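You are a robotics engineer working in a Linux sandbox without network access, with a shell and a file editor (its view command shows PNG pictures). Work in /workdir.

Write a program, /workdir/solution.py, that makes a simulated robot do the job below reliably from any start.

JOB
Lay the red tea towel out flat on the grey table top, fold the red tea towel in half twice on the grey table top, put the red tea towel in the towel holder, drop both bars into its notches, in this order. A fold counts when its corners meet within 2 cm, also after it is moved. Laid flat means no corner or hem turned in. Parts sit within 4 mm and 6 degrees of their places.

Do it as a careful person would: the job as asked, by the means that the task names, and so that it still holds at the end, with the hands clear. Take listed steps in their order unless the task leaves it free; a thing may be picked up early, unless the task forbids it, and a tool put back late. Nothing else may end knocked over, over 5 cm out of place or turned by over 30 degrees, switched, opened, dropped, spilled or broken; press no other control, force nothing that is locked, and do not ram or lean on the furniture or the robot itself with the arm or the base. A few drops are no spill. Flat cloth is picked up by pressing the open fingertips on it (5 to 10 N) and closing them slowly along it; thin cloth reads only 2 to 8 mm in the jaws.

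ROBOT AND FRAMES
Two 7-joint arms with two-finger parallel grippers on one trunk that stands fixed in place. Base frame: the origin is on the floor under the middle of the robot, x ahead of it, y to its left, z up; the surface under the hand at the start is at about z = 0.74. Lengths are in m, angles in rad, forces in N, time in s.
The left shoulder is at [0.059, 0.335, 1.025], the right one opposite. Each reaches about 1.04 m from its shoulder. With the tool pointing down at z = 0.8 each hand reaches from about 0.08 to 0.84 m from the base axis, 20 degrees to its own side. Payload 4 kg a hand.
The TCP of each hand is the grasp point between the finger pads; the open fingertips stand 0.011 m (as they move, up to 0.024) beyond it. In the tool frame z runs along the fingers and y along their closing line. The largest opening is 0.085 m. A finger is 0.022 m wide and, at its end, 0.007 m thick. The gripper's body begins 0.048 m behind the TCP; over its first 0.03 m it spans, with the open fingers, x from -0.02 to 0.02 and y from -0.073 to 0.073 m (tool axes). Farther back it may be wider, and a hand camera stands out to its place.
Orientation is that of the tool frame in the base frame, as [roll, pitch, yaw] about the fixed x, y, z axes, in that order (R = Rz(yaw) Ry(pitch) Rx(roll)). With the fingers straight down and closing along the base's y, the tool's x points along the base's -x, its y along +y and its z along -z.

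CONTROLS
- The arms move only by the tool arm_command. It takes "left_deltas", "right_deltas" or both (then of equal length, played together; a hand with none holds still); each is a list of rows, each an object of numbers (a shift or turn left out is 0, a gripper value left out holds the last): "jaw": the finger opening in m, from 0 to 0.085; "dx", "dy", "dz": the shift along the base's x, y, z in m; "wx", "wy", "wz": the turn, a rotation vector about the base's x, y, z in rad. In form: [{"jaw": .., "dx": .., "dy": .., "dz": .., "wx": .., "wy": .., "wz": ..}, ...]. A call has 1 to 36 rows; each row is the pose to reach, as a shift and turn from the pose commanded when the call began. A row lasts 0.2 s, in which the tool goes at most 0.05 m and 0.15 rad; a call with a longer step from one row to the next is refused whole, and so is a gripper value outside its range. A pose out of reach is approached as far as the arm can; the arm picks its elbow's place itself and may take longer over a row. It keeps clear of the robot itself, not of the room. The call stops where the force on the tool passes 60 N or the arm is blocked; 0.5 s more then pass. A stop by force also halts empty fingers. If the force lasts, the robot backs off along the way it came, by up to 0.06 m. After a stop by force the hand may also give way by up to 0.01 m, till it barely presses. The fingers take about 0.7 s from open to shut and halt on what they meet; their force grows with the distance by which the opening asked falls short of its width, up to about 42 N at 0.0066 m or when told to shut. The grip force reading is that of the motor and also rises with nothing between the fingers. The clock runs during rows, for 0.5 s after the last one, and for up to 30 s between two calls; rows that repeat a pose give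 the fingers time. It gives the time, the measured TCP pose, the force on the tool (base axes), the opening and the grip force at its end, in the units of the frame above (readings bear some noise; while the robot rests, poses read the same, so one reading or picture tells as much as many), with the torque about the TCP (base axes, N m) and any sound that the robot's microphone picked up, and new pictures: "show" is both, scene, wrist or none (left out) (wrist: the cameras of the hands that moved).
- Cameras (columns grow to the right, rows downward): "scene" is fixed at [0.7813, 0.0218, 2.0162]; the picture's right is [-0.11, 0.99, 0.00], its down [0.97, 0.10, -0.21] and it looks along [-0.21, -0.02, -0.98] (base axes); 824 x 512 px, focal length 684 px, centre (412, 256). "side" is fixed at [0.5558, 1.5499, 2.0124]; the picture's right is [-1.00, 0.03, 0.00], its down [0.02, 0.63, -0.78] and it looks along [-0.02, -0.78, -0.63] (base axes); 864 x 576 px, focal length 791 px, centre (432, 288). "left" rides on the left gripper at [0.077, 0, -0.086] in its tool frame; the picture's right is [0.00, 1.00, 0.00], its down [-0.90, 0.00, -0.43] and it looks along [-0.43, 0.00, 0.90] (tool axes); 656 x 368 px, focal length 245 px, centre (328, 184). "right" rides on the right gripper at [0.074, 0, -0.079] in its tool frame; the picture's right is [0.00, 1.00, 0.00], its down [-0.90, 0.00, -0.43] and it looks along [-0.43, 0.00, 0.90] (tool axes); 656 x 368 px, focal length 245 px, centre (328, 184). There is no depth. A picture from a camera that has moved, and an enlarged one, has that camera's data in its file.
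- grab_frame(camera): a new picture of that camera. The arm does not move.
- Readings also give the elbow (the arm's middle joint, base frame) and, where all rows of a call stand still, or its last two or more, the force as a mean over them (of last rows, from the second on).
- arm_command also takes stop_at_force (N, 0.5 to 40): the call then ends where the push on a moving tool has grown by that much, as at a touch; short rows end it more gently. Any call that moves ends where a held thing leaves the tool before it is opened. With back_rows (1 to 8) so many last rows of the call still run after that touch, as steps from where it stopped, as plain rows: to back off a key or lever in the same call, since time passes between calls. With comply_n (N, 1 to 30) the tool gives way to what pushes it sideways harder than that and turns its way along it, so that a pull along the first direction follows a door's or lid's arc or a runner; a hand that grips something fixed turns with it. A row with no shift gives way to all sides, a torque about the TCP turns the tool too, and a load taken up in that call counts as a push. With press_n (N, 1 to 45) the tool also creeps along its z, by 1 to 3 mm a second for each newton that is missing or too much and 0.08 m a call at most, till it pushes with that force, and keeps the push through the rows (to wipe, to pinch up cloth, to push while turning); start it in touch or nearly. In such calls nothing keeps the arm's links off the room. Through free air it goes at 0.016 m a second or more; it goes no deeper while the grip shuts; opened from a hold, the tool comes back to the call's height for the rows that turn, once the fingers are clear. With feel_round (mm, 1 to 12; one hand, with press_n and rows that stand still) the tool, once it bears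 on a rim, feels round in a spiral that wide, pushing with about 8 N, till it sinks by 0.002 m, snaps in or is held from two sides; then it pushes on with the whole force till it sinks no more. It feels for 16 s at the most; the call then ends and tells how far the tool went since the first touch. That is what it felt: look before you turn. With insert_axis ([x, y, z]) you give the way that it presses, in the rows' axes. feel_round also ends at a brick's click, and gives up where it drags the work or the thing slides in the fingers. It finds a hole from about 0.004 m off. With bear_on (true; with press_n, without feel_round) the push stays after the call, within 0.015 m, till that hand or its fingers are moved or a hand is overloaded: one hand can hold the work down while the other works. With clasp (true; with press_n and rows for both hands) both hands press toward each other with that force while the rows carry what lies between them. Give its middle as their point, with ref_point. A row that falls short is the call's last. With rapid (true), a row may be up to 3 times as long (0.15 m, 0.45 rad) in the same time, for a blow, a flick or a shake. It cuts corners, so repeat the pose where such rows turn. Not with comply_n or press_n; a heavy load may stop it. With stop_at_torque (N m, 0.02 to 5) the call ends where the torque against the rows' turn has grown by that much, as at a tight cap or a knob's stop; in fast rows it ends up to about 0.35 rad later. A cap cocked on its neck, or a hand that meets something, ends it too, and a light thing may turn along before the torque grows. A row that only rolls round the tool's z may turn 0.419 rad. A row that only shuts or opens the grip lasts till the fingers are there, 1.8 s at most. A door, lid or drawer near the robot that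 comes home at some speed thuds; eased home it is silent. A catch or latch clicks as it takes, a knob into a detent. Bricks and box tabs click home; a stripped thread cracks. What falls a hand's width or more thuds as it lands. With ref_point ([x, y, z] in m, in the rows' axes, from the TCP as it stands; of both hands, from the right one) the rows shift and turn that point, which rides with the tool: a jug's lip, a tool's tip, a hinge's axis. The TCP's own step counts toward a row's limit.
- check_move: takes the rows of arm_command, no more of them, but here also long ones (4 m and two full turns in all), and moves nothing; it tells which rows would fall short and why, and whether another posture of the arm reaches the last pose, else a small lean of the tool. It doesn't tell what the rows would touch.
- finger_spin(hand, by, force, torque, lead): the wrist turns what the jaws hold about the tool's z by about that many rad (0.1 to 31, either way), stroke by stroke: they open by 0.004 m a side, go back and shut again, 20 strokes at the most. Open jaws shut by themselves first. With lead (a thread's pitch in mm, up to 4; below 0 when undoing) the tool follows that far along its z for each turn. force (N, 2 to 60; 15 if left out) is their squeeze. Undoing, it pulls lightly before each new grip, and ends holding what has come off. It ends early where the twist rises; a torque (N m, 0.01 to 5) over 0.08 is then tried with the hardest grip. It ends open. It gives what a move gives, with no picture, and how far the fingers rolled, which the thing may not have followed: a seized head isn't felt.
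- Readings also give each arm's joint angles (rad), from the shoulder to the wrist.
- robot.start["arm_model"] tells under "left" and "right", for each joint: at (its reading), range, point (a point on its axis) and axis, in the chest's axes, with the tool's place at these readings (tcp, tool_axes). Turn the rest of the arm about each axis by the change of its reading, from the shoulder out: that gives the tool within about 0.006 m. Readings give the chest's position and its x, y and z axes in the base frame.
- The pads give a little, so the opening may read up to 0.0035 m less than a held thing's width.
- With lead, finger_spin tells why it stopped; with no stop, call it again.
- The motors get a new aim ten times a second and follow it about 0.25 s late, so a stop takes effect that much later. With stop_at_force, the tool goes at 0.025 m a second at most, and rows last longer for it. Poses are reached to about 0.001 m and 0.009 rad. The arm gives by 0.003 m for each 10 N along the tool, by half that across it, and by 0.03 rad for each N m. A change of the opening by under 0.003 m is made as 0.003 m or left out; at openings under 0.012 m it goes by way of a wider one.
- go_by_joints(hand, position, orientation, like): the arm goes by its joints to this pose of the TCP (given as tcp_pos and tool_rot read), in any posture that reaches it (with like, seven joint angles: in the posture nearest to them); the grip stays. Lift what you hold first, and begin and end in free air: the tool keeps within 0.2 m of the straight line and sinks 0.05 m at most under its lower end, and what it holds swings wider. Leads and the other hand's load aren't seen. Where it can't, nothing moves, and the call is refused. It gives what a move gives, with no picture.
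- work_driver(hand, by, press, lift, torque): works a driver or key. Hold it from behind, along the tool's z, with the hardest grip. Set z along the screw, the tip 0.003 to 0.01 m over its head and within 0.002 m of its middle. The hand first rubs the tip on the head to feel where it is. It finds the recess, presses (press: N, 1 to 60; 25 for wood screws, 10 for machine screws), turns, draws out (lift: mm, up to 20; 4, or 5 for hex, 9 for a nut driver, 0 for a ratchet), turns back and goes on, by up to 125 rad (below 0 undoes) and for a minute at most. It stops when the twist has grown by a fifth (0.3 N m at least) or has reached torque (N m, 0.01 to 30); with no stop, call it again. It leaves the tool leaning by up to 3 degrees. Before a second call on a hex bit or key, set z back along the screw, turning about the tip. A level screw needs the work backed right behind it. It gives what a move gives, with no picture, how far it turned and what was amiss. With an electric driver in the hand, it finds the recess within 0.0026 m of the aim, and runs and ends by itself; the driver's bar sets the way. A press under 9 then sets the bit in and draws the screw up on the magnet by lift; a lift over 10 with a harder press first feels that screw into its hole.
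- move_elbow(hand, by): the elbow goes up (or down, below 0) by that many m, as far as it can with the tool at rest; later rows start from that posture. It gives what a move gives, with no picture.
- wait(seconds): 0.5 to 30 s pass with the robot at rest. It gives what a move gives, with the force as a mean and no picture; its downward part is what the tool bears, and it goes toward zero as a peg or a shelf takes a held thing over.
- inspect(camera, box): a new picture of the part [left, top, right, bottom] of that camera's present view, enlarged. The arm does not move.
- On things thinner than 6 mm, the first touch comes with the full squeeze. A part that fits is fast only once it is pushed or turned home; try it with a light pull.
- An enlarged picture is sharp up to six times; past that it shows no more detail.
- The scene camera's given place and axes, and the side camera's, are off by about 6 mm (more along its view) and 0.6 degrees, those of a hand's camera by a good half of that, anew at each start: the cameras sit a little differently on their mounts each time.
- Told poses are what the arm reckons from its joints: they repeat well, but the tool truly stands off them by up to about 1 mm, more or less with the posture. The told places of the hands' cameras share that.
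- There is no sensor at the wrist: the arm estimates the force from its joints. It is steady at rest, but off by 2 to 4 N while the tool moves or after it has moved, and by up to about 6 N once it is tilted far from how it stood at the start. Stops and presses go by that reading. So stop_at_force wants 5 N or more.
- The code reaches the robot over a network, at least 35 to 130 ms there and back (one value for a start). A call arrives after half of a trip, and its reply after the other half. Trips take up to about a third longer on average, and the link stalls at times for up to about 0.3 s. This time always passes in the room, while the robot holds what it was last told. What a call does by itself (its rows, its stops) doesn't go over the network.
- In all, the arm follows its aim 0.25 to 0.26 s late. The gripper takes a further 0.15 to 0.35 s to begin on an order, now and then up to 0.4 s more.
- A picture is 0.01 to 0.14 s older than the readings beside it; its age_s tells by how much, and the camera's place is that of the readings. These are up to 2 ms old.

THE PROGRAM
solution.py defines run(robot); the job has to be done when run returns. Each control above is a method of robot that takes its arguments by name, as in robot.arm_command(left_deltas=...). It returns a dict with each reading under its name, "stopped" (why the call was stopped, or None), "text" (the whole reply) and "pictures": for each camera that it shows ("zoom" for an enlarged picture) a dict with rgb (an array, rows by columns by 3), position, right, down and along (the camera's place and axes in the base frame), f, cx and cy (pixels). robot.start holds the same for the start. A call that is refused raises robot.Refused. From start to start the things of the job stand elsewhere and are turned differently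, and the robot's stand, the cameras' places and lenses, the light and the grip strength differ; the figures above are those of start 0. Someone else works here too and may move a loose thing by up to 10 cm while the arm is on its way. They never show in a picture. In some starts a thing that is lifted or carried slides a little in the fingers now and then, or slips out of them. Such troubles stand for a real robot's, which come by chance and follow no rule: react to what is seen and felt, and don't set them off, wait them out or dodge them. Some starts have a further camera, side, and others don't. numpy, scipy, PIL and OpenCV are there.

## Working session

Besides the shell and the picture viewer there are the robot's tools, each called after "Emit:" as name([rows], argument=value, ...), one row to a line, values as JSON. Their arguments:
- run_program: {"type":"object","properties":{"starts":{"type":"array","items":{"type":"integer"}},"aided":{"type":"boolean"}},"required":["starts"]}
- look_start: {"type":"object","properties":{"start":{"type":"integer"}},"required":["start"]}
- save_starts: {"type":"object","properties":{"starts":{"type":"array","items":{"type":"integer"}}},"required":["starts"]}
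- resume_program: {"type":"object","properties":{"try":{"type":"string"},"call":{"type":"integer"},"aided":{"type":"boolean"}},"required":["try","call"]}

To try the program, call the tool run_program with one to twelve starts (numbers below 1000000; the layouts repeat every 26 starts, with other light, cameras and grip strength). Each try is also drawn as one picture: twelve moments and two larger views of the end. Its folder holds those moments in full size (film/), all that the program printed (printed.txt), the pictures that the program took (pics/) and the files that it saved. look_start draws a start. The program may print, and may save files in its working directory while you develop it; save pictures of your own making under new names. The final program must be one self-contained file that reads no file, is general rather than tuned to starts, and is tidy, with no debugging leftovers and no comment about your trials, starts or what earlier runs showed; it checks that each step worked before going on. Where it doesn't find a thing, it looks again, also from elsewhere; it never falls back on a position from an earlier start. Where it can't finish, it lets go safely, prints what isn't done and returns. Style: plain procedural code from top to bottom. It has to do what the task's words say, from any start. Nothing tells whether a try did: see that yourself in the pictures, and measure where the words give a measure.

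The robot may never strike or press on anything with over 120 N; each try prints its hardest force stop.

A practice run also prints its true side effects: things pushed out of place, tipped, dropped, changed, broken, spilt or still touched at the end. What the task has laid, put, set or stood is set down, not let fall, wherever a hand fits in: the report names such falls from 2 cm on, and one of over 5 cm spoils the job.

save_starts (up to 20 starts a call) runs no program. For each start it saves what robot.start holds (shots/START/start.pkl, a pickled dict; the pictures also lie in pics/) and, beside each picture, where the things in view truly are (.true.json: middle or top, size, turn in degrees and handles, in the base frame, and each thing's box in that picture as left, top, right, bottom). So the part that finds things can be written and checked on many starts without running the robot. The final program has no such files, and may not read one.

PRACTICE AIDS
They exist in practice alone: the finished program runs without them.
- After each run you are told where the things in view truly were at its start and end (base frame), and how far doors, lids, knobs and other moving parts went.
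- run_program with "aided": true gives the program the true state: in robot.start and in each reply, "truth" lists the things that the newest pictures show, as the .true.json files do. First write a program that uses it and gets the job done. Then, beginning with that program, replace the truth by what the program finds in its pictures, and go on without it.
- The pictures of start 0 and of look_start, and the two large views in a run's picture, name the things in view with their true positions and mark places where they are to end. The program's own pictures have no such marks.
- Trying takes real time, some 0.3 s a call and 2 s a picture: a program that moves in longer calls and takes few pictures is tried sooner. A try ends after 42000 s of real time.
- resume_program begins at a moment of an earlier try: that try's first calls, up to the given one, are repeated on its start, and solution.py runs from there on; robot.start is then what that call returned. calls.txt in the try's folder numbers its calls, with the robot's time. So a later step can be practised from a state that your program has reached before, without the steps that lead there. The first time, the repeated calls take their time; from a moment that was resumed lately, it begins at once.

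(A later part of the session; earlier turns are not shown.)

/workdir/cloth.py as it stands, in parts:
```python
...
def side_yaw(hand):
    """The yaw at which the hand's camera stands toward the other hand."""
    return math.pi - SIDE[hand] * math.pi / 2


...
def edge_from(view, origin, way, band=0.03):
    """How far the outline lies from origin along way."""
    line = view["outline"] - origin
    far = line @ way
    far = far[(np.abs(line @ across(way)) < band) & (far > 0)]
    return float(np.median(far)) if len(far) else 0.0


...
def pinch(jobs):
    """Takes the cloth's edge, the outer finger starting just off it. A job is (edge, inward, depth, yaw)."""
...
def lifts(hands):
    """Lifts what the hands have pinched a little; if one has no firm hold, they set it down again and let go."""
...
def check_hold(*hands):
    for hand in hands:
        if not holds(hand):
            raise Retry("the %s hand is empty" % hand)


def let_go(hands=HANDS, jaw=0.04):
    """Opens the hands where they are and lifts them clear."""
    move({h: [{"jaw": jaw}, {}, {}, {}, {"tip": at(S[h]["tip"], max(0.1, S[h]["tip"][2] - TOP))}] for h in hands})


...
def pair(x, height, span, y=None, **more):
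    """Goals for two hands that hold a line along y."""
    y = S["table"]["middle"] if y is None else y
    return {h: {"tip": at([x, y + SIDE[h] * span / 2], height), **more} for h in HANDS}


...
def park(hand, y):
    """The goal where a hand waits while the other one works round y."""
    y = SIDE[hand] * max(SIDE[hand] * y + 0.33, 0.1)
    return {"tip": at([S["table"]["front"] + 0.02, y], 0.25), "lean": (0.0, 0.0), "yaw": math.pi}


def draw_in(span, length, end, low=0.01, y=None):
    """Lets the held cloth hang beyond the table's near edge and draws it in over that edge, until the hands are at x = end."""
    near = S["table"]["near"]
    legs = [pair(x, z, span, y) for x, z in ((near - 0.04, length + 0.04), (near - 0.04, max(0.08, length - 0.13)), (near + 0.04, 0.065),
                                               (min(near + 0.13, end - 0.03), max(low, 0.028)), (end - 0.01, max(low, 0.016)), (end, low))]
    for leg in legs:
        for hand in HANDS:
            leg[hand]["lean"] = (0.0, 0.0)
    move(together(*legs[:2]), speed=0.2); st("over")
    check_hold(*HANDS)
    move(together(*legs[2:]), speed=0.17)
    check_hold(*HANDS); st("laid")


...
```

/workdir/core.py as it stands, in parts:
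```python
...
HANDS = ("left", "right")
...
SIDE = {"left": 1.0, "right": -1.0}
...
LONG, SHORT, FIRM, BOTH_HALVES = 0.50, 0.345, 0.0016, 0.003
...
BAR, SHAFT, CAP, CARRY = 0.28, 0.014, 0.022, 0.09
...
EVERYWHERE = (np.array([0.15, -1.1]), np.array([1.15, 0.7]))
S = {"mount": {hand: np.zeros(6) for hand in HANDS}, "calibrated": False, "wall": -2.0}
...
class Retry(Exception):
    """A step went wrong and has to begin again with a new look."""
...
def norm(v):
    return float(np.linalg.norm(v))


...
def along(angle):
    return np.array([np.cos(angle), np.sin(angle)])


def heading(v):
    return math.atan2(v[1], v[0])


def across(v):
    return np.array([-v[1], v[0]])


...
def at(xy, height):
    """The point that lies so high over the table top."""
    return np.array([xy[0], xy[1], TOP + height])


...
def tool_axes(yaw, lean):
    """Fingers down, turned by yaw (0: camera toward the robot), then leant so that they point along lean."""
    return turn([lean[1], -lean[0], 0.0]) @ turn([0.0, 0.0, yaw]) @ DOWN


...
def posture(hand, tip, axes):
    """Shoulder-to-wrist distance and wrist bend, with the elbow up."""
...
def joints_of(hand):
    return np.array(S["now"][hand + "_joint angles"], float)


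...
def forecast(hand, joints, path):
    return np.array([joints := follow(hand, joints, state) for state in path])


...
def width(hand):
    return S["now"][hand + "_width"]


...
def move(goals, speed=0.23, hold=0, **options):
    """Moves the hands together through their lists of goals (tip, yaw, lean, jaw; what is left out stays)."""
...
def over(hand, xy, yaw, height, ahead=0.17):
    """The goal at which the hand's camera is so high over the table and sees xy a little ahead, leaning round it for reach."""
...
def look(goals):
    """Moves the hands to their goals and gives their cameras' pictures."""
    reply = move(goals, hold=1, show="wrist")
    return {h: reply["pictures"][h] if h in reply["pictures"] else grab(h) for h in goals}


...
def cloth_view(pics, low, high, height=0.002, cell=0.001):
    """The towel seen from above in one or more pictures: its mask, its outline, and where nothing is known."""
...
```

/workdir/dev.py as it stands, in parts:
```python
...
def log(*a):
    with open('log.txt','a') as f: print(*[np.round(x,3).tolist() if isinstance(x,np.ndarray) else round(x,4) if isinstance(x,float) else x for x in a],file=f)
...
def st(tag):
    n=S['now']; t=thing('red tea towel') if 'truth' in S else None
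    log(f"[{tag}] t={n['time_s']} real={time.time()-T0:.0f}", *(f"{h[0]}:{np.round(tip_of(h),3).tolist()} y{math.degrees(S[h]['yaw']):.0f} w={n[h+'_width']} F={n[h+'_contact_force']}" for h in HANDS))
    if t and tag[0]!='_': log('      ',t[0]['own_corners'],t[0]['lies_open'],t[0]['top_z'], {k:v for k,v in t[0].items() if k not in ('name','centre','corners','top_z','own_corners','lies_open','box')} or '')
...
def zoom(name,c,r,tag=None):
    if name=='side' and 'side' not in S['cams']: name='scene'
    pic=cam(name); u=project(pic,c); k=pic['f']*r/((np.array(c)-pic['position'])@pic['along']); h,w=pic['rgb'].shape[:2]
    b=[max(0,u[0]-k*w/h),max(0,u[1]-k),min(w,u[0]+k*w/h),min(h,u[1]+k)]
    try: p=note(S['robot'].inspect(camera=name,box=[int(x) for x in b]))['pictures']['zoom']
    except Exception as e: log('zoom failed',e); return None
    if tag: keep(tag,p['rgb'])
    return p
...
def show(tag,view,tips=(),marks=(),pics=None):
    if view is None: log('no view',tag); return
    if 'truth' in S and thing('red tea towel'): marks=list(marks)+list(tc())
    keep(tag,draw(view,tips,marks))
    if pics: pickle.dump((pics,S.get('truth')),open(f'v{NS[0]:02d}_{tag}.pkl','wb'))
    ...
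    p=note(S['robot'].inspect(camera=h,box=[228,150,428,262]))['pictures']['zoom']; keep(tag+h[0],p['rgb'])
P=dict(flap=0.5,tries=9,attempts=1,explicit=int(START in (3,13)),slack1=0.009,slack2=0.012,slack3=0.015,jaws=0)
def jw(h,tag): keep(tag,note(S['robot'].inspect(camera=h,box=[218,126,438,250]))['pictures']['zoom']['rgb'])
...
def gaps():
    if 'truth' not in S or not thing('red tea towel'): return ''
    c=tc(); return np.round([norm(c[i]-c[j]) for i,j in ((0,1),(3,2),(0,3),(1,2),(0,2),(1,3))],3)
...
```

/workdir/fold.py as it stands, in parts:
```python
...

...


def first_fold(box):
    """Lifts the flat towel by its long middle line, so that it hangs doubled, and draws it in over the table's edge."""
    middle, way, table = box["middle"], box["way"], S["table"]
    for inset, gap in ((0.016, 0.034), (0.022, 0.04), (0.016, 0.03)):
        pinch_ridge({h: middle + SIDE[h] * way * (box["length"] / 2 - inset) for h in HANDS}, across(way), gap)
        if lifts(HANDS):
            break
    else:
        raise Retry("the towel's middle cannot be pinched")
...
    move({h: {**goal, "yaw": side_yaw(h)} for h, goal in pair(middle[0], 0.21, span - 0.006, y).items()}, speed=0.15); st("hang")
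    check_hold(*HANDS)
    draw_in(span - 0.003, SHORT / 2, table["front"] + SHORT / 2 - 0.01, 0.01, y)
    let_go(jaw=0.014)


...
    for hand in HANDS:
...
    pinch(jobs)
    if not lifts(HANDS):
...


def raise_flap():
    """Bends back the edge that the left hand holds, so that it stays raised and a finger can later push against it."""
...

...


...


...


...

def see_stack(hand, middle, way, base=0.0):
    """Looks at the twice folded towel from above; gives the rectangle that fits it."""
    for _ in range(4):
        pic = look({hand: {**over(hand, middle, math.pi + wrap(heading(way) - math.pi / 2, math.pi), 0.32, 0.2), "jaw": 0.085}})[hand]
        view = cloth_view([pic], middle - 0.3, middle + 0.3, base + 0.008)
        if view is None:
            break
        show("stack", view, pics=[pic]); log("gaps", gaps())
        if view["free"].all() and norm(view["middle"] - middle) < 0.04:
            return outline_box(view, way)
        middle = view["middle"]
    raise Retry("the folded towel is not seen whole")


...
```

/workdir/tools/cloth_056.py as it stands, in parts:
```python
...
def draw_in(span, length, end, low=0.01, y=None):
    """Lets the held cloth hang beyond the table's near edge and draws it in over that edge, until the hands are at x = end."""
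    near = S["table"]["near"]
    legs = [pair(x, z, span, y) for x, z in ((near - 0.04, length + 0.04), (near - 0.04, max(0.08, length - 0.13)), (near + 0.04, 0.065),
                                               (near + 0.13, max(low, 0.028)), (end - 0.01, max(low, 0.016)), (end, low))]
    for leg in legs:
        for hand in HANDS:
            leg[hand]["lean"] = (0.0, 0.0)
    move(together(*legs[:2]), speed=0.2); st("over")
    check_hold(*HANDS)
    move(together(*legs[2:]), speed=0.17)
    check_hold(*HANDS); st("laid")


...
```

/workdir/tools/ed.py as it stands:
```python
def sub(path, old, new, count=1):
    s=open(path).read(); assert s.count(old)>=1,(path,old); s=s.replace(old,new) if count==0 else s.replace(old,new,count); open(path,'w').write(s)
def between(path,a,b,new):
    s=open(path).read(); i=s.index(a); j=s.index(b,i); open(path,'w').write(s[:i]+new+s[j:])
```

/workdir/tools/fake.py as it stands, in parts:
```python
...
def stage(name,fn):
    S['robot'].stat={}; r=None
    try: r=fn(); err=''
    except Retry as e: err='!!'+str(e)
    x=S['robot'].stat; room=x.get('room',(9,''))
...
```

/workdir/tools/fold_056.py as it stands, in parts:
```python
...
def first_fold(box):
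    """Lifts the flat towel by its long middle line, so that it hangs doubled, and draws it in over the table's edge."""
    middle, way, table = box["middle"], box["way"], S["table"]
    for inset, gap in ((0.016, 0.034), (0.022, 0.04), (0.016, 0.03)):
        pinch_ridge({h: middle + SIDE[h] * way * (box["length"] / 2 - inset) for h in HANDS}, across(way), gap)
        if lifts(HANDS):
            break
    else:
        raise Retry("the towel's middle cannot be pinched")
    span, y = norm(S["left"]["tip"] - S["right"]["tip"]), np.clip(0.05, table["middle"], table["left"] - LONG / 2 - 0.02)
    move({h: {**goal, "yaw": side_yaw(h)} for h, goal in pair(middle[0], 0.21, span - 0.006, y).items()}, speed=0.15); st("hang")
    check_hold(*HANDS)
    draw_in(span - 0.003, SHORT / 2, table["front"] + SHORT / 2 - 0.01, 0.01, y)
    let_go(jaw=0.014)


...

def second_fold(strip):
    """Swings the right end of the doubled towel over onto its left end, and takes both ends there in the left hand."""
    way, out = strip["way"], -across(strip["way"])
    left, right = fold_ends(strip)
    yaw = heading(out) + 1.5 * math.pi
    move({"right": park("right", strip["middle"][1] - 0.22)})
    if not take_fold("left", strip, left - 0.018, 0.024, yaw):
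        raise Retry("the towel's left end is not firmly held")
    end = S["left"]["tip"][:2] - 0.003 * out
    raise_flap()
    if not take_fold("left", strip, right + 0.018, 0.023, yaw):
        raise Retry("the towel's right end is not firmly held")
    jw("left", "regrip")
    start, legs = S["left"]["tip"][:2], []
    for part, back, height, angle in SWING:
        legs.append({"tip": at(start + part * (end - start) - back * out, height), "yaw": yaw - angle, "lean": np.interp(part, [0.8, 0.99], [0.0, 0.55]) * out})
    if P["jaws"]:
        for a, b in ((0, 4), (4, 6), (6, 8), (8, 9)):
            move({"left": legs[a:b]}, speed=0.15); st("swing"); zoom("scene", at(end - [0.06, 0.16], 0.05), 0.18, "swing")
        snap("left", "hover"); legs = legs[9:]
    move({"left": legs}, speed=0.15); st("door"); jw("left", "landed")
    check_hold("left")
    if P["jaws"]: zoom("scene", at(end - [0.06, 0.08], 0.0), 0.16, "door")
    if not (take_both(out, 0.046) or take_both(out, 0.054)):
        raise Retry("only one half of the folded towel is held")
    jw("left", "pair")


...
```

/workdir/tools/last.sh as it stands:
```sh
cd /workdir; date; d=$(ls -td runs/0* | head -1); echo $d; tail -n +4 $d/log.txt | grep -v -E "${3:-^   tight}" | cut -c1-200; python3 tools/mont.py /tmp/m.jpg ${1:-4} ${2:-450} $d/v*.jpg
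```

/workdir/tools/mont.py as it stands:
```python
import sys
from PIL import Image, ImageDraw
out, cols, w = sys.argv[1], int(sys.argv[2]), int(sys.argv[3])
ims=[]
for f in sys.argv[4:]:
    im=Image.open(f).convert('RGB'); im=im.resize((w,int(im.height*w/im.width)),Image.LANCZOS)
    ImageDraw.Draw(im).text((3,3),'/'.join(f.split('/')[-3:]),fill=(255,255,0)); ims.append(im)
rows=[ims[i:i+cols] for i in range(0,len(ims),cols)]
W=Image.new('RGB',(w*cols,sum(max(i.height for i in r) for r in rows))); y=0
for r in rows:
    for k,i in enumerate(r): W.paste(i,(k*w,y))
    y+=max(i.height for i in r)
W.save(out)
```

View /tmp/m.jpg

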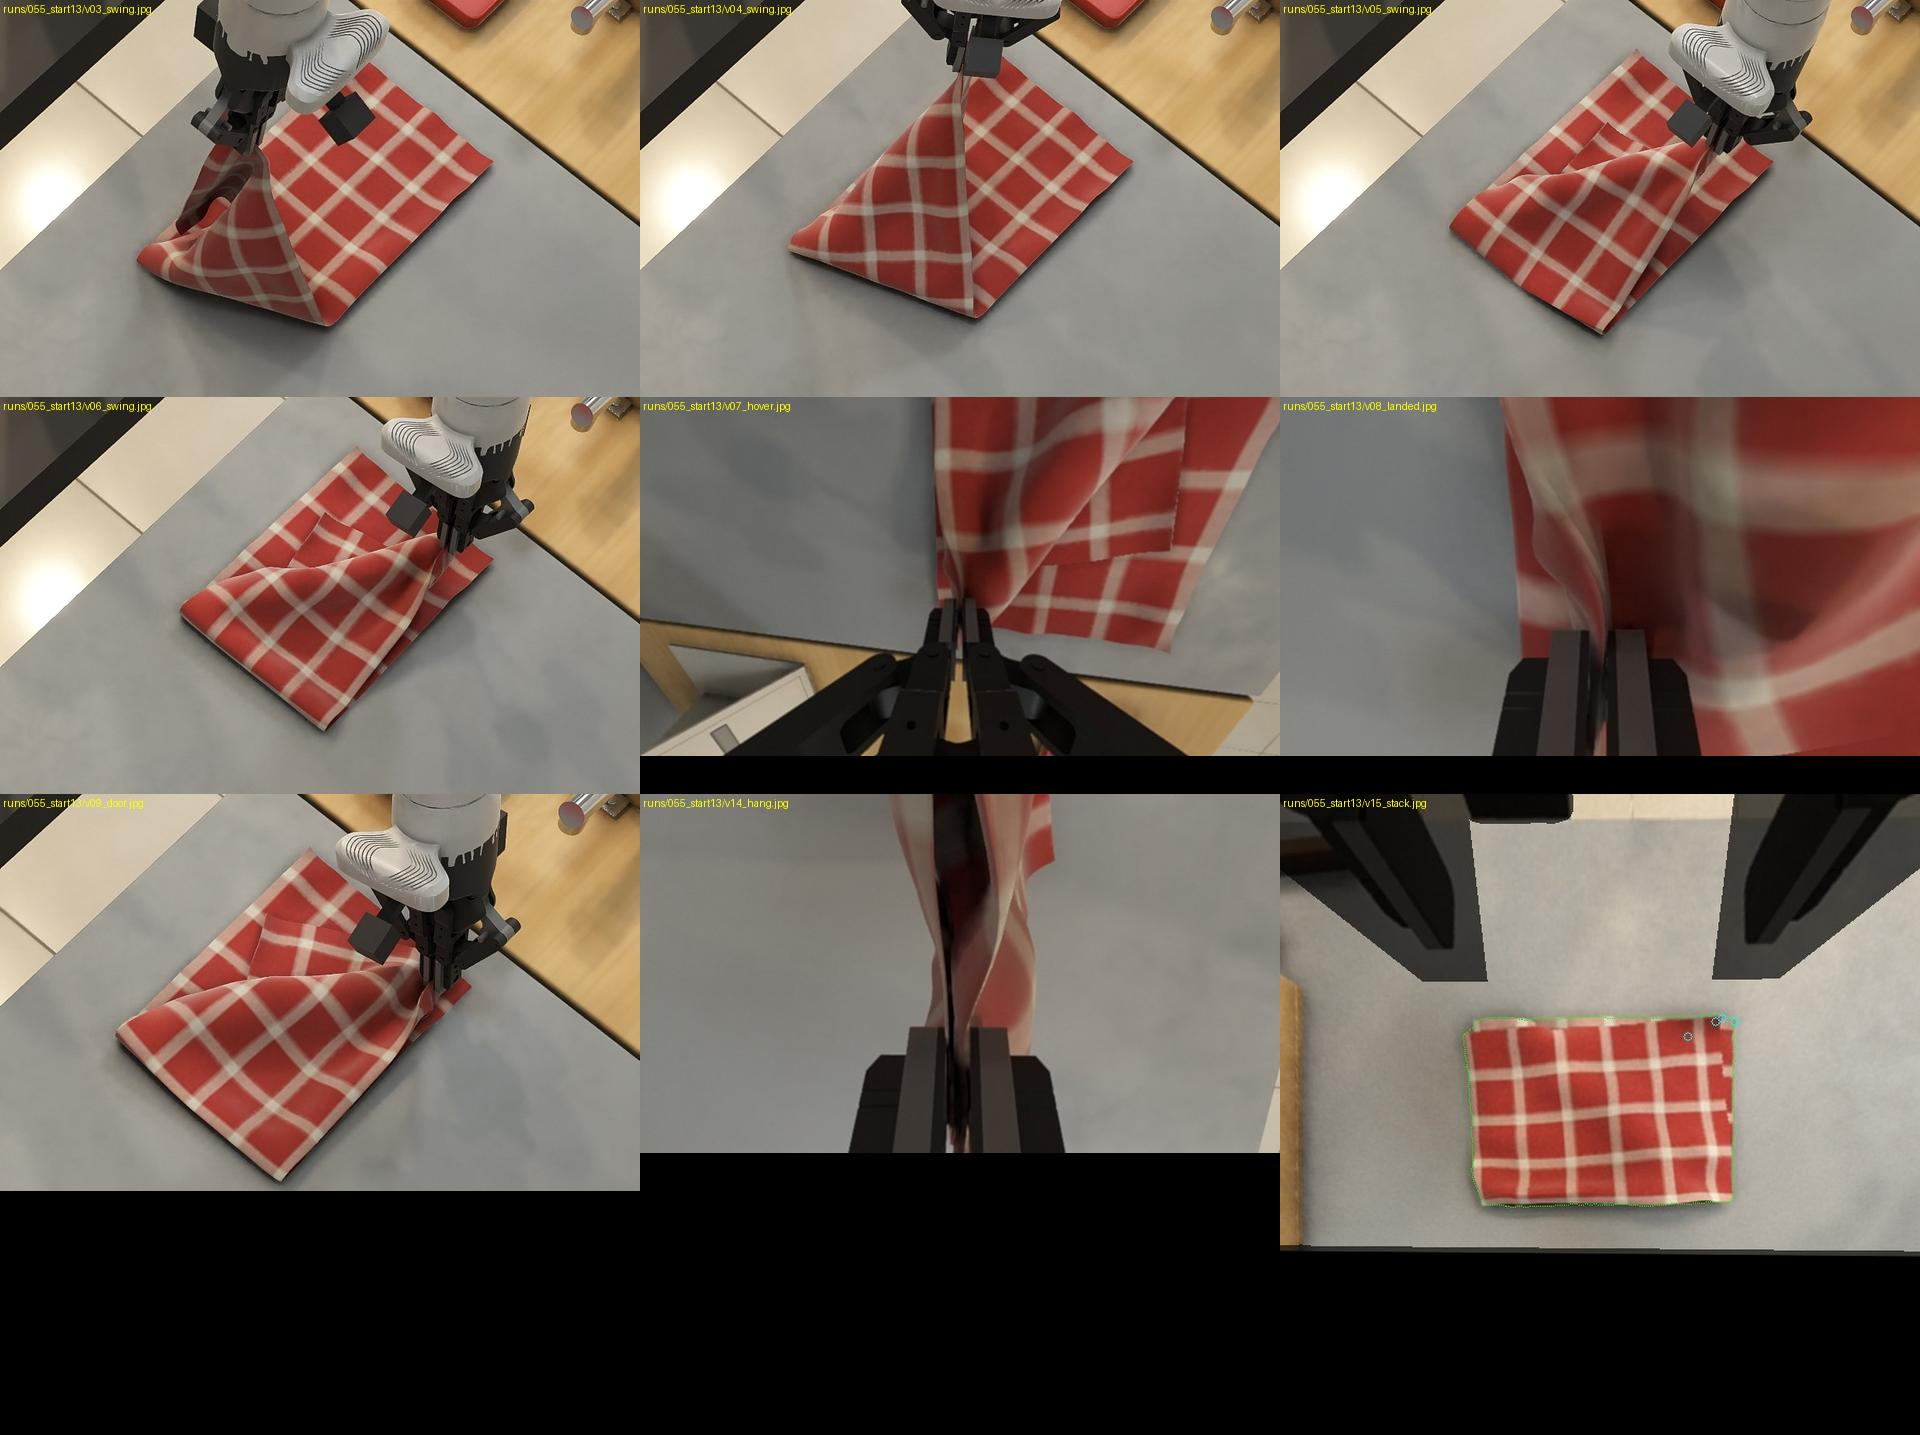

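```bash
cd /workdir && cp fold.py tools/fold_056.py && cp cloth.py tools/cloth_056.py && cp core.py tools/core_056.py
python3 - <<'E'
exec(open('tools/ed.py').read())
s=open('core.py').read()
a=s.index('SWING = '); b=s.index('EVERYWHERE')
s=s[:a]+'''SWING = ((0.05, 0.02, 0.075, 0.15), (0.17, 0.06, 0.135, 0.5), (0.335, 0.1, 0.175, 0.95), (0.5, 0.125, 0.19, 1.57), (0.63, 0.135, 0.185, 2.0),
         (0.74, 0.14, 0.165, 2.3), (0.78, 0.135, 0.125, 2.45), (0.86, 0.065, 0.105, 2.8), (0.92, 0.015, 0.07, math.pi), (0.975, 0.008, 0.035, math.pi),
         (1.0, 0.0, 0.008, math.pi))
'''+s[b:]
open('core.py','w').write(s)
sub('cloth.py','(near + 0.13, max(low, 0.028)), (end - 0.01','(min(near + 0.13, end - 0.03), max(low, 0.028)), (end - 0.01')
s=open('fold.py').read()
a=s.index('def take_fold'); b=s.index('def see_stack')
s=s[:a]+'''def to_edge(strip):
    """Takes the doubled towel by the ends of its fold and draws it in again, but leaves its hems hanging over the table's edge."""
    way, out, view = strip["way"], -across(strip["way"]), strip["view"]
    inside, jobs = strip["middle"] + out * (strip["breadth"] / 2 - 0.03), {}
    for hand in HANDS:
        point = inside + SIDE[hand] * way * (edge_from(view, inside, SIDE[hand] * way, 0.012) - 0.018)
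        jobs[hand] = (point + out * edge_from(view, point, out, 0.01), -out, 0.024, side_yaw(hand) + heading(out))
    pinch(jobs)
    if not lifts(HANDS):
        raise Retry("the doubled towel is not firmly held")
    span, y = norm(S["left"]["tip"] - S["right"]["tip"]), strip_y()
    move({h: {**goal, "yaw": side_yaw(h)} for h, goal in pair(S["table"]["near"] + 0.1, 0.21, span - 0.004, y).items()}, speed=0.15)
    draw_in(span - 0.002, SHORT / 2, S["table"]["near"] + 0.11, 0.007, y)


def raise_flap():
    """Bends back the edge that the left hand holds, so that it stays raised and a finger can later push against it."""
    def cost(lean):
        path = [{**S["left"], "lean": lean * k} for k in np.linspace(0.0, 1.0, 10)]
        if min(posture("left", p["tip"], tool_axes(p["yaw"], p["lean"]))[0] for p in path) < 0.277:
            return 100.0 + norm(lean)
        return np.abs(np.diff(forecast("left", joints_of("left"), path), axis=0)).sum() + abs(lean[1]) - 8 * lean[0]

    lean = min((np.array([ahead, aside]) for ahead in np.linspace(0.0, P["flap"], 6) for aside in np.linspace(-0.3, 0.3, 7)), key=cost)
    log("flap lean", lean)
    move({"left": [{"lean": lean}, {"lean": (0.0, 0.0)}]})


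def loosen(hands):
    """Opens the hands a little, away from the cloth that lies behind them, and lifts them."""
    move({h: [{"jaw": 0.012, "tip": S[h]["tip"] + [0.004, 0.0, 0.001]}, {}, {}, {}, {"tip": at(S[h]["tip"] + [0.004, 0.0, 0.0], 0.06)}] for h in hands})


def take_fold(hand, place, yaw, deeper=0.0):
    """Pinches the fold where a hand has held it before; gives whether the hold is firm."""
    return pinch({hand: (place + [0.026, 0.0], np.array([-1.0, 0.0]), 0.026 + deeper, yaw)})


def second_fold():
    """Swings the right end of the doubled towel over onto its left end, with its corners outside the table's edge, and takes both ends."""
    end, start = (S[h]["tip"][:2] for h in HANDS)
    raise_flap()
    loosen(HANDS); jw("left", "flap"); jw("right", "flap")
    move({"left": {"tip": at(end, 0.1)}, "right": [{"tip": at(start, 0.15)}, park("right", start[1])]})
    if not take_fold("left", start, 1.5 * math.pi):
        raise Retry("the towel's right end is not firmly held")
    jw("left", "regrip")
    end = end - [0.005, 0.0]
    legs = [{"tip": at(start + part * (end - start) - [back, 0.0], height), "yaw": 1.5 * math.pi - angle, "lean": (0.0, 0.0)} for part, back, height, angle in SWING]
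    if P["jaws"]:
        for a, b in ((0, 4), (4, 6), (6, 7), (7, 9)):
            move({"left": legs[a:b]}, speed=0.15); st("swing"); zoom("scene", at(end - [0.06, 0.16], 0.05), 0.18, "swing")
        legs = legs[9:]
    move({"left": legs}, speed=0.15); st("door"); jw("left", "landed")
    check_hold("left")
    for deeper in (0.0, 0.004):
        loosen(["left"]); jw("left", "loose")
        if P["jaws"]: zoom("scene", at(end - [0.06, 0.08], 0.0), 0.16, "door")
        take_fold("left", end, 0.5 * math.pi, 0.002 + deeper); jw("left", "pair")
        if width("left") > BOTH_HALVES:
            return (start + end) / 2
    raise Retry("only one half of the folded towel is held")


def square_up(crease):
    """Takes the other end of the first fold too, lets the layers hang straight, and lays the towel down beside the holder."""
    table, out, left = S["table"], along(0.0), along(math.pi / 2)
    pic = look({"right": {**over("right", crease, math.pi / 2, 0.24, 0.2), "jaw": 0.06}})["right"]
    view = cloth_view([pic], crease - 0.13, crease + 0.13, 0.006)
    if view is None:
        raise Retry("the towel is not where it was")
    point = crease + [-0.012, 0.06]
    point = point - left * (edge_from(view, point, -left, 0.008) - 0.032)
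    edge = point + out * edge_from(view, point, out, 0.01)
    show("crease", view, marks=[crease, edge], pics=[pic]); log("crease", crease, edge)
    if norm(edge - crease - [0.02, 0.028]) > 0.035 or not pinch({"right": (edge, -out, 0.026, math.pi / 2)}):
        raise Retry("the folded towel is not firmly held")
    jw("right", "C")
    span, y = norm(S["left"]["tip"] - S["right"]["tip"]) - 0.002, max(table["middle"] - 0.06, -0.2)
    move(pair(table["near"] + 0.07, 0.21, span, y, lean=(0.0, 0.0), yaw=math.pi / 2), speed=0.15, hold=2)
    st("hang"); log("gaps", gaps()); jw("left", "hang")
    check_hold(*HANDS)
    if width("left") < BOTH_HALVES:
        raise Retry("only one half of the folded towel is held")
    end = np.clip(S["holder"][0] + 0.07, table["front"] + 0.19, 0.68)
    draw_in(span, SHORT / 2, end, 0.012, y)
    let_go(jaw=0.03)
    move({"left": park("left", y + 0.1)})
    return np.array([end - 0.07, y])


'''+s[b:]
s=s.replace('''def first_fold(box):''','''def strip_y():
    """Where along y the doubled towel is laid: as near the robot's middle as the table allows."""
    return np.clip(0.05, S["table"]["middle"], S["table"]["left"] - LONG / 2 - 0.02)


def first_fold(box):''').replace('''np.clip(0.05, table["middle"], table["left"] - LONG / 2 - 0.02)
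    move({h: {**goal''','''strip_y()
    move({h: {**goal''')
open('fold.py','w').write(s)
sub('main.py','''            second_fold(strip)
            middle = square_up(strip); log("FOLD2")''','''            to_edge(strip)
            middle = square_up(second_fold()); log("FOLD2")''')
sub('dev.py',"P=dict(tries=12,attempts=2,","P=dict(flap=0.5,tries=9,attempts=1,")
sub('solution.py','''        second_fold(strip)
        middle=square_up(strip)''','''        to_edge(strip)
        middle=square_up(second_fold())''')
E
cat tools/fake.py
```

```text
# kinematic dry run (least-change IK) of the fold / carry / look / bar motions for all table places
import pickle,sys
for f in ('core','find','cloth','fold','bars','main','dev','exp'): exec(open(f'/workdir/{f}.py').read())
L=[]
def log(*a): L.append(a)
def st(*a): pass
def gaps(): return ''
def trace(*a): pass
def keep(*a): pass
def jw(*a): pass
def edge_middle(box,way,reach): return box['middle']+way*reach
def dump(*a): pass
def watch(*a): pass
def close_look(aims):
    look({h: {**over(h, t["point"] + 0.02 * t["inward"], yaw, 0.225, 0.24), "jaw": 0.07} for h, (t, yaw) in aims.items()}); return {h:t for h,(t,y) in aims.items()}
class Fake:
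    class Refused(Exception): pass
    def __init__(s,start):
        s.q={h:np.array(start[h+'_joint angles'],float) for h in HANDS}; s.t=0; s.stat={}; s.jaw=dict.fromkeys(HANDS,0.085); s.grip=0.004
    def rep(s):
        d={'stopped':None,'text':'','time_s':s.t,'chest position':[0,0,1.025],'pictures':{h:{'position':np.zeros(3),'right':UP,'down':UP,'along':UP,'rgb':0} for h in HANDS}}
        for h in HANDS:
            p,ax,_=arm_at(h,s.q[h]); d.update({h+'_tcp_pos':p[-1],h+'_tool_rot':Rotation.from_matrix(ax).as_euler('xyz'),h+'_width':max(s.grip,s.jaw[h]),h+'_joint angles':s.q[h].tolist()})
        return d
    def grab_frame(s,camera): return s.rep()
    def tally(s):
        x=s.stat; x['gap']=min(x.get('gap',9),clearance(s.q)); x['wall']=min(x.get('wall',9),wall_gap('right',[s.q['right']]))
        for h in HANDS:
            lo,hi=np.transpose(S['arms'][h]['range']); room=np.minimum(s.q[h]-lo,hi-s.q[h])
            if room.min()<x.get('room',(9,))[0]: x['room']=(room.min(),h[0]+str(room.argmin()+1))
    def go_by_joints(s,hand,position,orientation,like):
        dev=norm(arm_at(hand,(s.q[hand]+like)/2)[0][-1]-position); s.stat['dev']=max(s.stat.get('dev',0),dev*(1 if holds(hand) else 0.3)); s.q[hand]=np.array(like); s.stat['n']=s.stat.get('n',0)+1; s.t+=2; s.tally(); return s.rep()
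    def arm_command(s,**k):
        hs=[h for h in HANDS if h+'_deltas' in k]; base={h:arm_at(h,s.q[h]) for h in hs}; prev={h:np.zeros(6) for h in hs}; n=len(k[hs[0]+'_deltas']); assert 1<=n<=36
        for i in range(n):
            for h in hs:
                row=k[h+'_deltas'][i]; v=np.array([row[x] for x in ('dx','dy','dz','wx','wy','wz')]); s.jaw[h]=row.get('jaw',s.jaw[h]); assert 0<=s.jaw[h]<=0.085
                assert norm(v[:3]-prev[h][:3])<=0.05 and norm(turn_vector(turn(v[3:])@turn(prev[h][3:]).T))<=0.15,(v,prev); prev[h]=v
                for _ in range(3):
                    p,ax,J=arm_at(h,s.q[h]); e=np.r_[base[h][0][-1]+v[:3]-p[-1],turn_vector(turn(v[3:])@base[h][1]@ax.T)]
                    s.q[h]=s.q[h]+J.T@np.linalg.solve(J@J.T+1e-5*np.eye(6),e)
            s.tally()
        s.t+=0.2*n+0.5
        return s.rep()
def stage(name,fn):
    S['robot'].stat={}; r=None
    try: r=fn(); err=''
    except Retry as e: err='!!'+str(e)
    x=S['robot'].stat; room=x.get('room',(9,''))
    print(f" {name}:"+(f"g{x['gap']*1000:.0f}" if x.get('gap',9)<0.06 else '')+(f"w{x['wall']*1000:.0f}" if x.get('wall',9)<0.05 else '')+(f"[{room[1]} {room[0]:.2f}]" if room[0]<0.1 else '')+(f"e{x['n']}" if 'n' in x else '')+(f"d{x['dev']*1000:.0f}" if x.get('dev',0)>0.004 else '')+''.join('FLIP' for h in HANDS if abs(S['robot'].q[h][2])>1.4)+err,end='',flush=True); return r
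LAY={0:(.578,.026),1:(.678,-.424),4:(.578,-.374),5:(.678,.026),6:(.778,.026),7:(.578,-.174),9:(.728,-.324),10:(.728,-.024),13:(.628,-.024),15:(.678,-.074),17:(.578,-.274),11:(.778,-.224),8:(.628,-.224),14:(.778,-.124)}
def setup(i):
    tb=LAY[i]; start=pickle.load(open(f'/workdir/shots/{i}/start.pkl','rb')); S['arms']=start['arm_model']; S['now']=start
    for h in HANDS: S.pop(h,None)
    S['robot']=Fake(start); note(S['robot'].rep())
    for h in HANDS: read_hand(h)
    set_table(tb); S['holder']=np.array([tb[0]-.06,tb[1]-.3,0,0]); return tb
if __name__=='__main__':
  only=sys.argv[1].split(',') if len(sys.argv)>1 else None
  for kv in sys.argv[2:]: P[kv.split('=')[0]]=float(kv.split('=')[1])
  want=lambda k: only is None or k in only
  for i in LAY:
    tb=setup(i); T=S['table']; print(tb,end='')
    stage('sv',survey_pictures); m=np.array([T['front']+SHORT/2,T['middle']])
    ends=[dict(point=np.array([T['front']+.02,T['middle']+k*.245]),inward=unit([1,-k]),clean=True) for k in (1,-1)]
    if want('flat'):
      _zv,_ft=zone_view,find_tips
      zone_view=lambda *a:None; show=lambda *a,**k:None
      for holder in HANDS:
        def seq():
            global find_tips,zone_view
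            move({OTHER[holder]: park(OTHER[holder], T['middle'])})
            take_tip(holder,dict(point=np.array([tb[0]-.1,T['middle']+.05*SIDE[holder]]),inward=along(1.0+i),clean=True))
            y=np.clip(0.0,T['middle']-.15,T['middle']+.15)
            find_tips=lambda v:[dict(point=np.array([T['near']+.07,y]),inward=along(0.2*SIDE[holder]),clean=True)]; zone_view=lambda *a:1
            take_lowest(holder); zone_view=lambda *a:None
            lay_diagonal(); k=HANDS[i%2]; hand_over(OTHER[k])
            find_tips=lambda v:[dict(point=S[k]['tip'][:2]+[-.26,-SIDE[k]*.39],inward=unit([1,SIDE[k]*.2]),clean=True,angle=1.5,weave=1)]; zone_view=lambda *a:1
            take_peak(OTHER[k]); zone_view=lambda *a:None
            span=stretch(.39,.38,LONG); draw_in(span,SHORT,T['front']+SHORT-.015,.014); let_go(); survey_pictures()
        stage('open'+holder[0],seq)
      zone_view,find_tips=_zv,_ft
      stage('cal',lambda:[look({h: over(h, m+[0,SIDE[h]*.16], side_yaw(h) + SIDE[h] * by, height, 0.2) for h in HANDS}) for by, height in ((0.0, 0.26), (math.pi / 2, 0.3), (math.pi, 0.26), (math.pi, 0.44), (math.pi / 2, 0.44))]+[survey_pictures(),look({h: over(h, m+[0,SIDE[h]*.2], side_yaw(h), 0.27, 0.2) for h in HANDS})])
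      stage('hem',lambda:lay_from_hem(ends,0.0))
      def drop(hs):
        move(pair(T['near']+.08,.39,.38,yaw=math.pi,lean=(0,0),jaw=0.0))
        for h in hs: S[h]['jaw']=0.04
        put_down()
      stage('pd',lambda:[drop(x) for x in ([],['left'],['right'])])
    if want('fold'):
      stage('f1',lambda:[survey_pictures(),first_fold(dict(middle=m,way=np.array([0,1.]),length=LONG,breadth=SHORT))])
      m=np.array([T['front']+SHORT/4,np.clip(0.05, T['middle'], T['left']-LONG/2-.02)]); survey_pictures(); look({h: over(h, m+[0,SIDE[h]*.2], side_yaw(h), 0.27, 0.2) for h in HANDS})
      def see_stack(hand,middle,way,base=0.0):
        look({hand: {**over(hand, middle, math.pi + wrap(heading(way) - math.pi / 2, math.pi), 0.32, 0.2), "jaw": 0.085}}); return dict(middle=middle,way=way,length=.246,breadth=.178,view=0)
      def fold_point(box,sense,inset): return box['middle']-across(box['way'])*box['breadth']/2+sense*box['way']*(box['length']/2-inset)
      edge_from=lambda *a:.123
      edge_from=lambda v,p,w,b:.247 if b==0.012 else .03 if b==0.01 else .123
      sp=dict(middle=m,way=along(math.pi/2+P.get('skew',0)),length=.494,breadth=.178,view=0)
      stage('door',lambda:second_fold(sp))
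      g=stage('sq',lambda:square_up(sp))
      if g is not None:
        b=stage('lk',lambda:[look({'right':over('right',S['holder'][:2],math.pi,.44,.22)}),see_stack('right',g,np.array([0,-1.]))])
        stage('in',lambda:[into_holder(b[1]),log('END',S['right']['tip'][:2]-S['holder'][:2],S['right']['yaw']),see_stack('right',S['holder'][:2],np.array([0,-1.]))])
        print([(np.round(l[1],3).tolist(),round(math.degrees(l[2])-180)) for l in L if l[0]=='END'][-1:],end='')
        def fb():
            look({"right": over("right", S['holder'][:2] + [0.0, 0.1], math.pi, 0.44, 0.22)}); move({"left": park("left", S["table"]["middle"])})
            pinch_ridge({'right':S['holder'][:2]},[0,1.],.05,.016); move({"right": {"tip": at(S['holder'][:2], 0.55)}}, speed=0.15); put_down()
        stage('fb',fb)
    if want('bars'):
      move({'left':park('left',T['middle'])}); S['robot'].grip=SHAFT; rough_holder=lambda *a:S['holder']
      for side,dx,dy,a in ((-1,-.17,0.05,1.5),(1,-.24,-0.01,1.65)):
        def seq():
            look({'right':{**over('right',S['holder'][:2],math.pi,.44,.22),'jaw':.085}}); look({"right": over("right", S['holder'][:2]-[.2,0], math.pi, 0.4)})
            bar=np.r_[S['holder'][:2]+[dx,dy],a,0]
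            look({"right":over("right", bar[:2], math.pi + wrap(bar[2] + math.pi / 2, math.pi), 0.24, 0.1)})
            set_bar(bar,side); move({"right": [{"jaw": 0.026}, {}, {}, {}]}); rise(0.14)
        stage('bar',seq)
    print([l for l in L if 'winding' in l[0]][:2] or ''); L.clear()
```

```bash
cd /workdir && python3 - <<'E'
exec(open('tools/ed.py').read())
sub('tools/fake.py','''      stage('door',lambda:second_fold(sp))
      g=stage('sq',lambda:square_up(sp))''','''      edge_from=lambda v,p,w,b:.247 if b==0.012 else .03 if b==0.01 else .06 if b==0.008 else .123
      cloth_view=lambda *a:1; show=lambda *a,**k:None
      stage('edge',lambda:to_edge(sp))
      c=stage('door',second_fold); print([np.round(l[1],2).tolist() for l in L if l[0]=='flap lean'],end='')
      g=None if c is None else stage('sq',lambda:square_up(c))''')
E
time python3 tools/fake.py fold; python3 tools/names.py core.py find.py cloth.py fold.py bars.py main.py dev.py exp.py solution.py
```

```text
(0.578, 0.026) sv:e1 f1: edge: door:[l4 0.08]FLIP[[0.0, 0.0]] sq:g15[l4 0.10]e7 lk: in:!!an elbow would meet the wall[] fb:
(0.678, -0.424) sv: f1: edge: door:e1d6[[0.5, -0.2]] sq:g22 lk: in:[([-0.0, -0.101], 0)] fb:
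(0.578, -0.374) sv: f1: edge: door:[l4 0.09][[0.5, 0.0]] sq:g20 lk:e1 in:[([-0.0, -0.102], 0)] fb:
(0.678, 0.026) sv: f1: edge: door:e2d5[[0.3, 0.1]] sq:g22 lk: in:!!an elbow would meet the wall[] fb:
(0.778, 0.026) sv: f1: edge: door:e1[[0.5, 0.0]] sq:g22 lk: in:w38[([0.002, -0.104], -1)] fb:
(0.578, -0.174) sv: f1:[l4 0.10] edge: door:[l4 0.10]e1[[0.0, 0.0]] sq:g16 lk:e1 in:[([-0.0, -0.103], 0)] fb:
(0.728, -0.324) sv: f1: edge: door:e2d6[[0.5, 0.0]] sq:g22 lk: in:[([0.0, -0.102], -1)] fb:
(0.728, -0.024) sv: f1: edge: door:[[0.5, -0.1]] sq:g22 lk: in:[([0.0, -0.103], -1)] fb:
(0.628, -0.024) sv:e2 f1: edge: door:[l4 0.08][[0.1, 0.0]] sq:g19[l4 0.09]e2d7 lk: in:w31[([-0.0, -0.103], 0)] fb:
(0.678, -0.074) sv:[r7 0.09]e1d5 f1: edge: door:e2d5[[0.3, 0.0]] sq:g22 lk: in:[([0.0, -0.102], 0)] fb:
(0.578, -0.274) sv: f1:[l4 0.09] edge: door:e1[[0.1, 0.0]] sq:g11 lk:e1d7 in:[([-0.0, -0.103], 0)] fb:
(0.778, -0.224) sv: f1: edge: door:e2d6[[0.5, 0.1]] sq:g22 lk: in:[([0.002, -0.104], -1)] fb:
(0.628, -0.224) sv: f1:[l4 0.10] edge: door:e2d4[[0.2, 0.0]] sq:g18 lk: in:[([-0.0, -0.103], 0)] fb:
(0.778, -0.124) sv: f1: edge: door:[[0.5, -0.2]] sq:g22 lk: in:[([0.002, -0.104], -1)] fb:
unused: ['begin', 'drop_bars', 'find_holder', 'find_zone', 'jaws', 'jz', 'next_variant', 'on_plane', 'set_table', 'snap', 'stow_towel', 'tryit']
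real	0m30.483s
user	0m30.453s
sys	0m0.104s
```

Emit:
resume_program(try="030_start13", call=64, aided=true)

```text
start 13: the program ran to its end; ended at 235 s after 15 calls; force stops 0; side effects: red towel is still touched; picture: runs/057_start13/film.png
truly, at the start (base frame, m): red tea towel middle [0.476, 0.128, 0.765], its own corners [[0.43, 0.209, 0.746], [0.386, 0.098, 0.741], [0.46, 0.003, 0.782], [0.596, 0.232, 0.741]], 19% lying open; grey table top top [0.628, -0.024, 0.74], turned -90.0 degrees; towel holder top [0.568, -0.324, 0.748], turned -90.0 degrees; dark wooden bar middle [0.334, -0.237, 0.751], turned 6.0 degrees; dark wooden bar middle [0.403, -0.319, 0.751], turned -180.0 degrees; towel holder middle [0.568, -0.324, 0.77], turned -90.0 degrees
truly, at the end (base frame, m): red tea towel middle [0.313, 0.188, 0.731], its own corners [[0.262, 0.434, 0.687], [0.273, 0.426, 0.688], [0.277, -0.056, 0.692], [0.271, -0.054, 0.695]], 38% lying open; grey table top top [0.628, -0.024, 0.74], turned -90.0 degrees; towel holder top [0.568, -0.324, 0.748], turned -90.0 degrees; dark wooden bar middle [0.334, -0.237, 0.751], turned 6.0 degrees; dark wooden bar middle [0.403, -0.319, 0.751], turned -180.0 degrees; towel holder middle [0.568, -0.324, 0.77], turned -90.0 degrees
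```

```bash
cd /workdir && bash tools/last.sh 4 480
```

```text
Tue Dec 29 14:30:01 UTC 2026
runs/057_start13
box [0.456, 0.19] 90.0 0.4936 0.1783 0.0079 0.0062 [0.001, 0.008, 0.003, 0.004] [0.501, 0.19] free 1.0
[shut] t=204.6 real=79 l:[0.528, 0.415, 0.743] y90 w=0.0033 F=[1.6, 0.5, 6.0] r:[0.529, -0.037, 0.743] y270 w=0.0045 F=[0.6, 0.8, 7.2]
       [[0.375, 0.435, 0.754], [0.379, 0.43, 0.751], [0.379, -0.059, 0.741], [0.378, -0.054, 0.743]] 0.48 0.756 
[over] t=210.6 real=174 l:[0.239, 0.415, 0.82] y90 w=0.0027 F=[-1.4, 0.1, -0.9] r:[0.24, -0.037, 0.82] y270 w=0.0027 F=[-0.2, 2.3, -1.3]
       [[0.237, 0.438, 0.658], [0.25, 0.428, 0.66], [0.253, -0.056, 0.659], [0.246, -0.054, 0.663]] 0.12 0.833 
[laid] t=212.6 real=207 l:[0.39, 0.414, 0.746] y90 w=0.0027 F=[-0.9, -0.3, -0.6] r:[0.391, -0.036, 0.748] y270 w=0.0027 F=[-3.3, -0.5, -0.6]
       [[0.261, 0.438, 0.699], [0.27, 0.428, 0.698], [0.269, -0.059, 0.7], [0.264, -0.056, 0.705]] 0.39 0.759 
flap lean [0.1, 0.1]
   elbow left 0.475 0.0774 0.068 2.1 None
   elbow left 0.475 -0.6967 -0.686 4.8 None
[shut] t=234.5 real=360 l:[0.392, -0.037, 0.742] y270 w=0.0 F=[2.1, 1.0, 5.9] r:[0.389, -0.366, 0.989] y180 w=0.012 F=[-1.5, 2.2, -1.9]
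       [[0.262, 0.434, 0.687], [0.273, 0.426, 0.688], [0.277, -0.056, 0.692], [0.271, -0.054, 0.695]] 0.38 0.751 
TROUBLE the towel's right end is not firmly held
```

View /tmp/m.jpg

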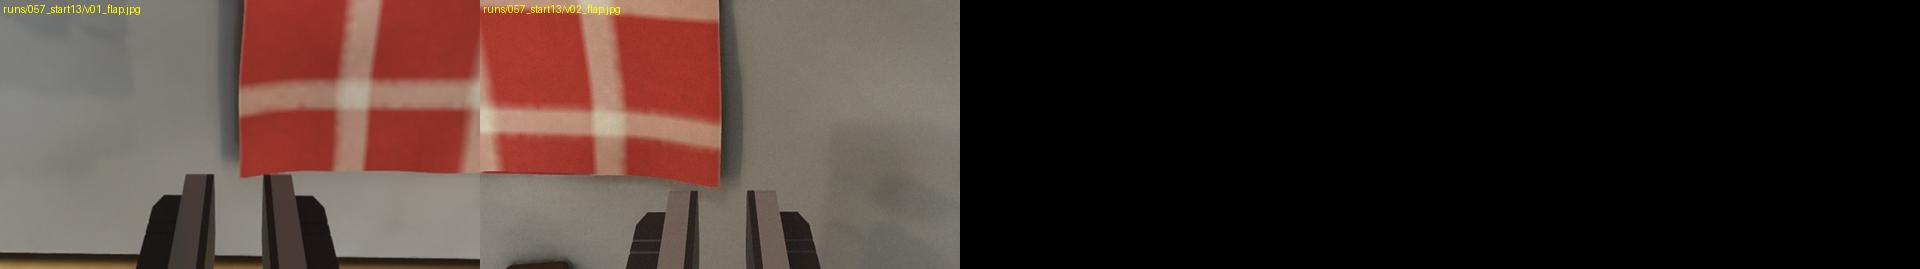

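View /workdir/runs/057_start13/film.png

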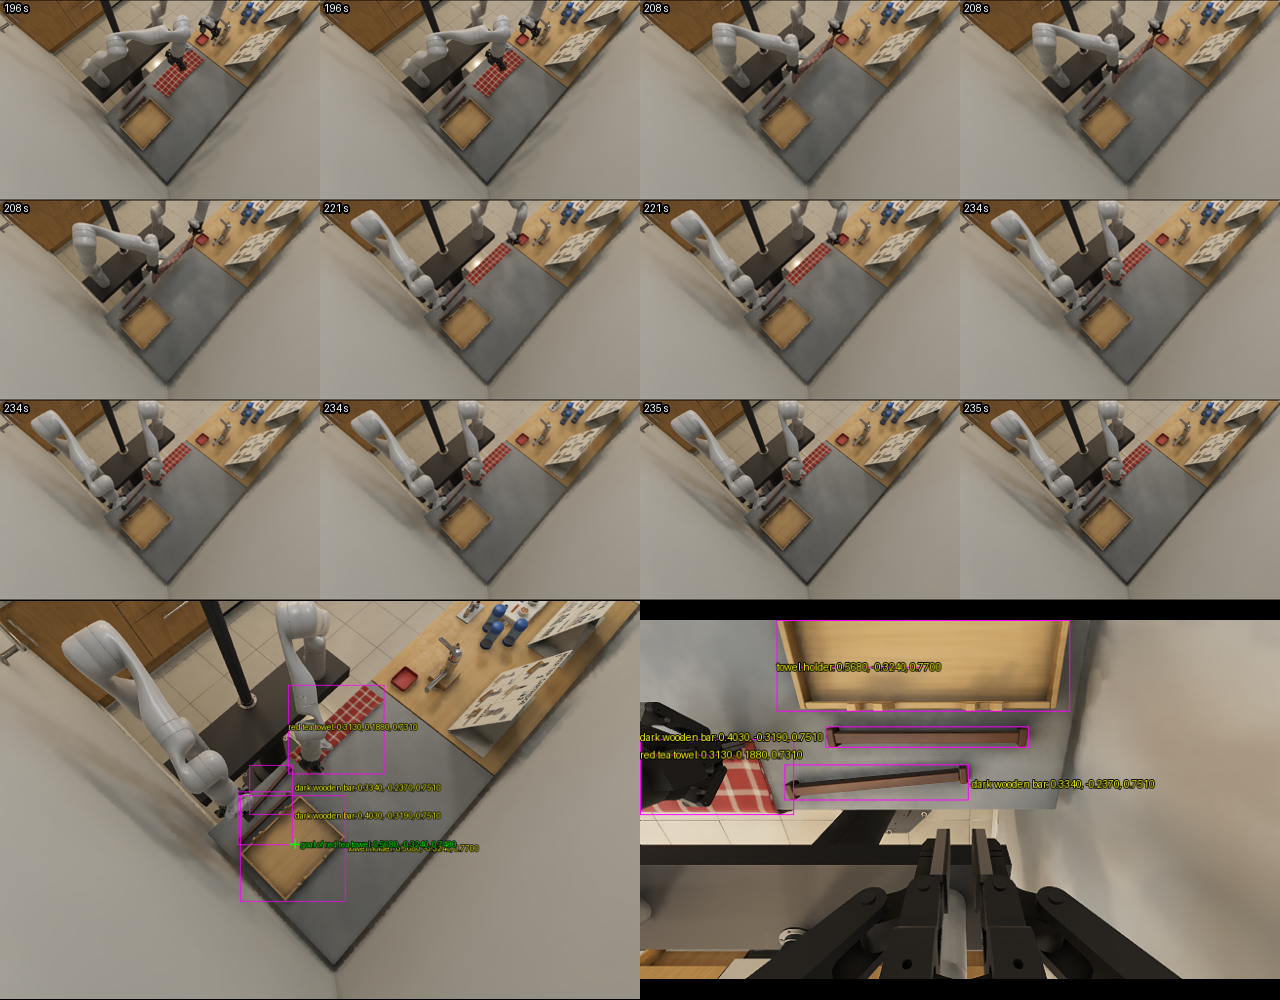

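```bash
cd /workdir && tail -18 runs/057_start13/calls.txt | cut -c1-150; head -3 runs/057_start13/log.txt
```

```text
62 193.9 s arm_command
63 196.0 s arm_command
64 198.1 s arm_command
65 201.3 s arm_command
66 204.6 s arm_command
67 206.0 s arm_command
68 208.2 s arm_command
69 210.6 s arm_command
70 212.6 s arm_command
71 214.1 s arm_command
72 216.1 s arm_command
73 216.2 s inspect
74 216.3 s inspect
75 220.6 s arm_command
76 222.7 s go_by_joints
77 225.4 s go_by_joints
78 231.2 s arm_command
79 234.5 s arm_command
zone {'near': 0.28, 'front': 0.37, 'far': 0.97, 'left': 0.474, 'right': -0.097, 'middle': 0.189} [0.566, -0.324, 0.0, 0.0] [-0.18, -0.097]
mount [0.0006, 0.0013, 0.0005, 0.0015, 0.0026, 0.003] 0.0226
mount [-0.0002, -0.0015, -0.0002, -0.0049, -0.0002, 0.0002] 0.0325
```

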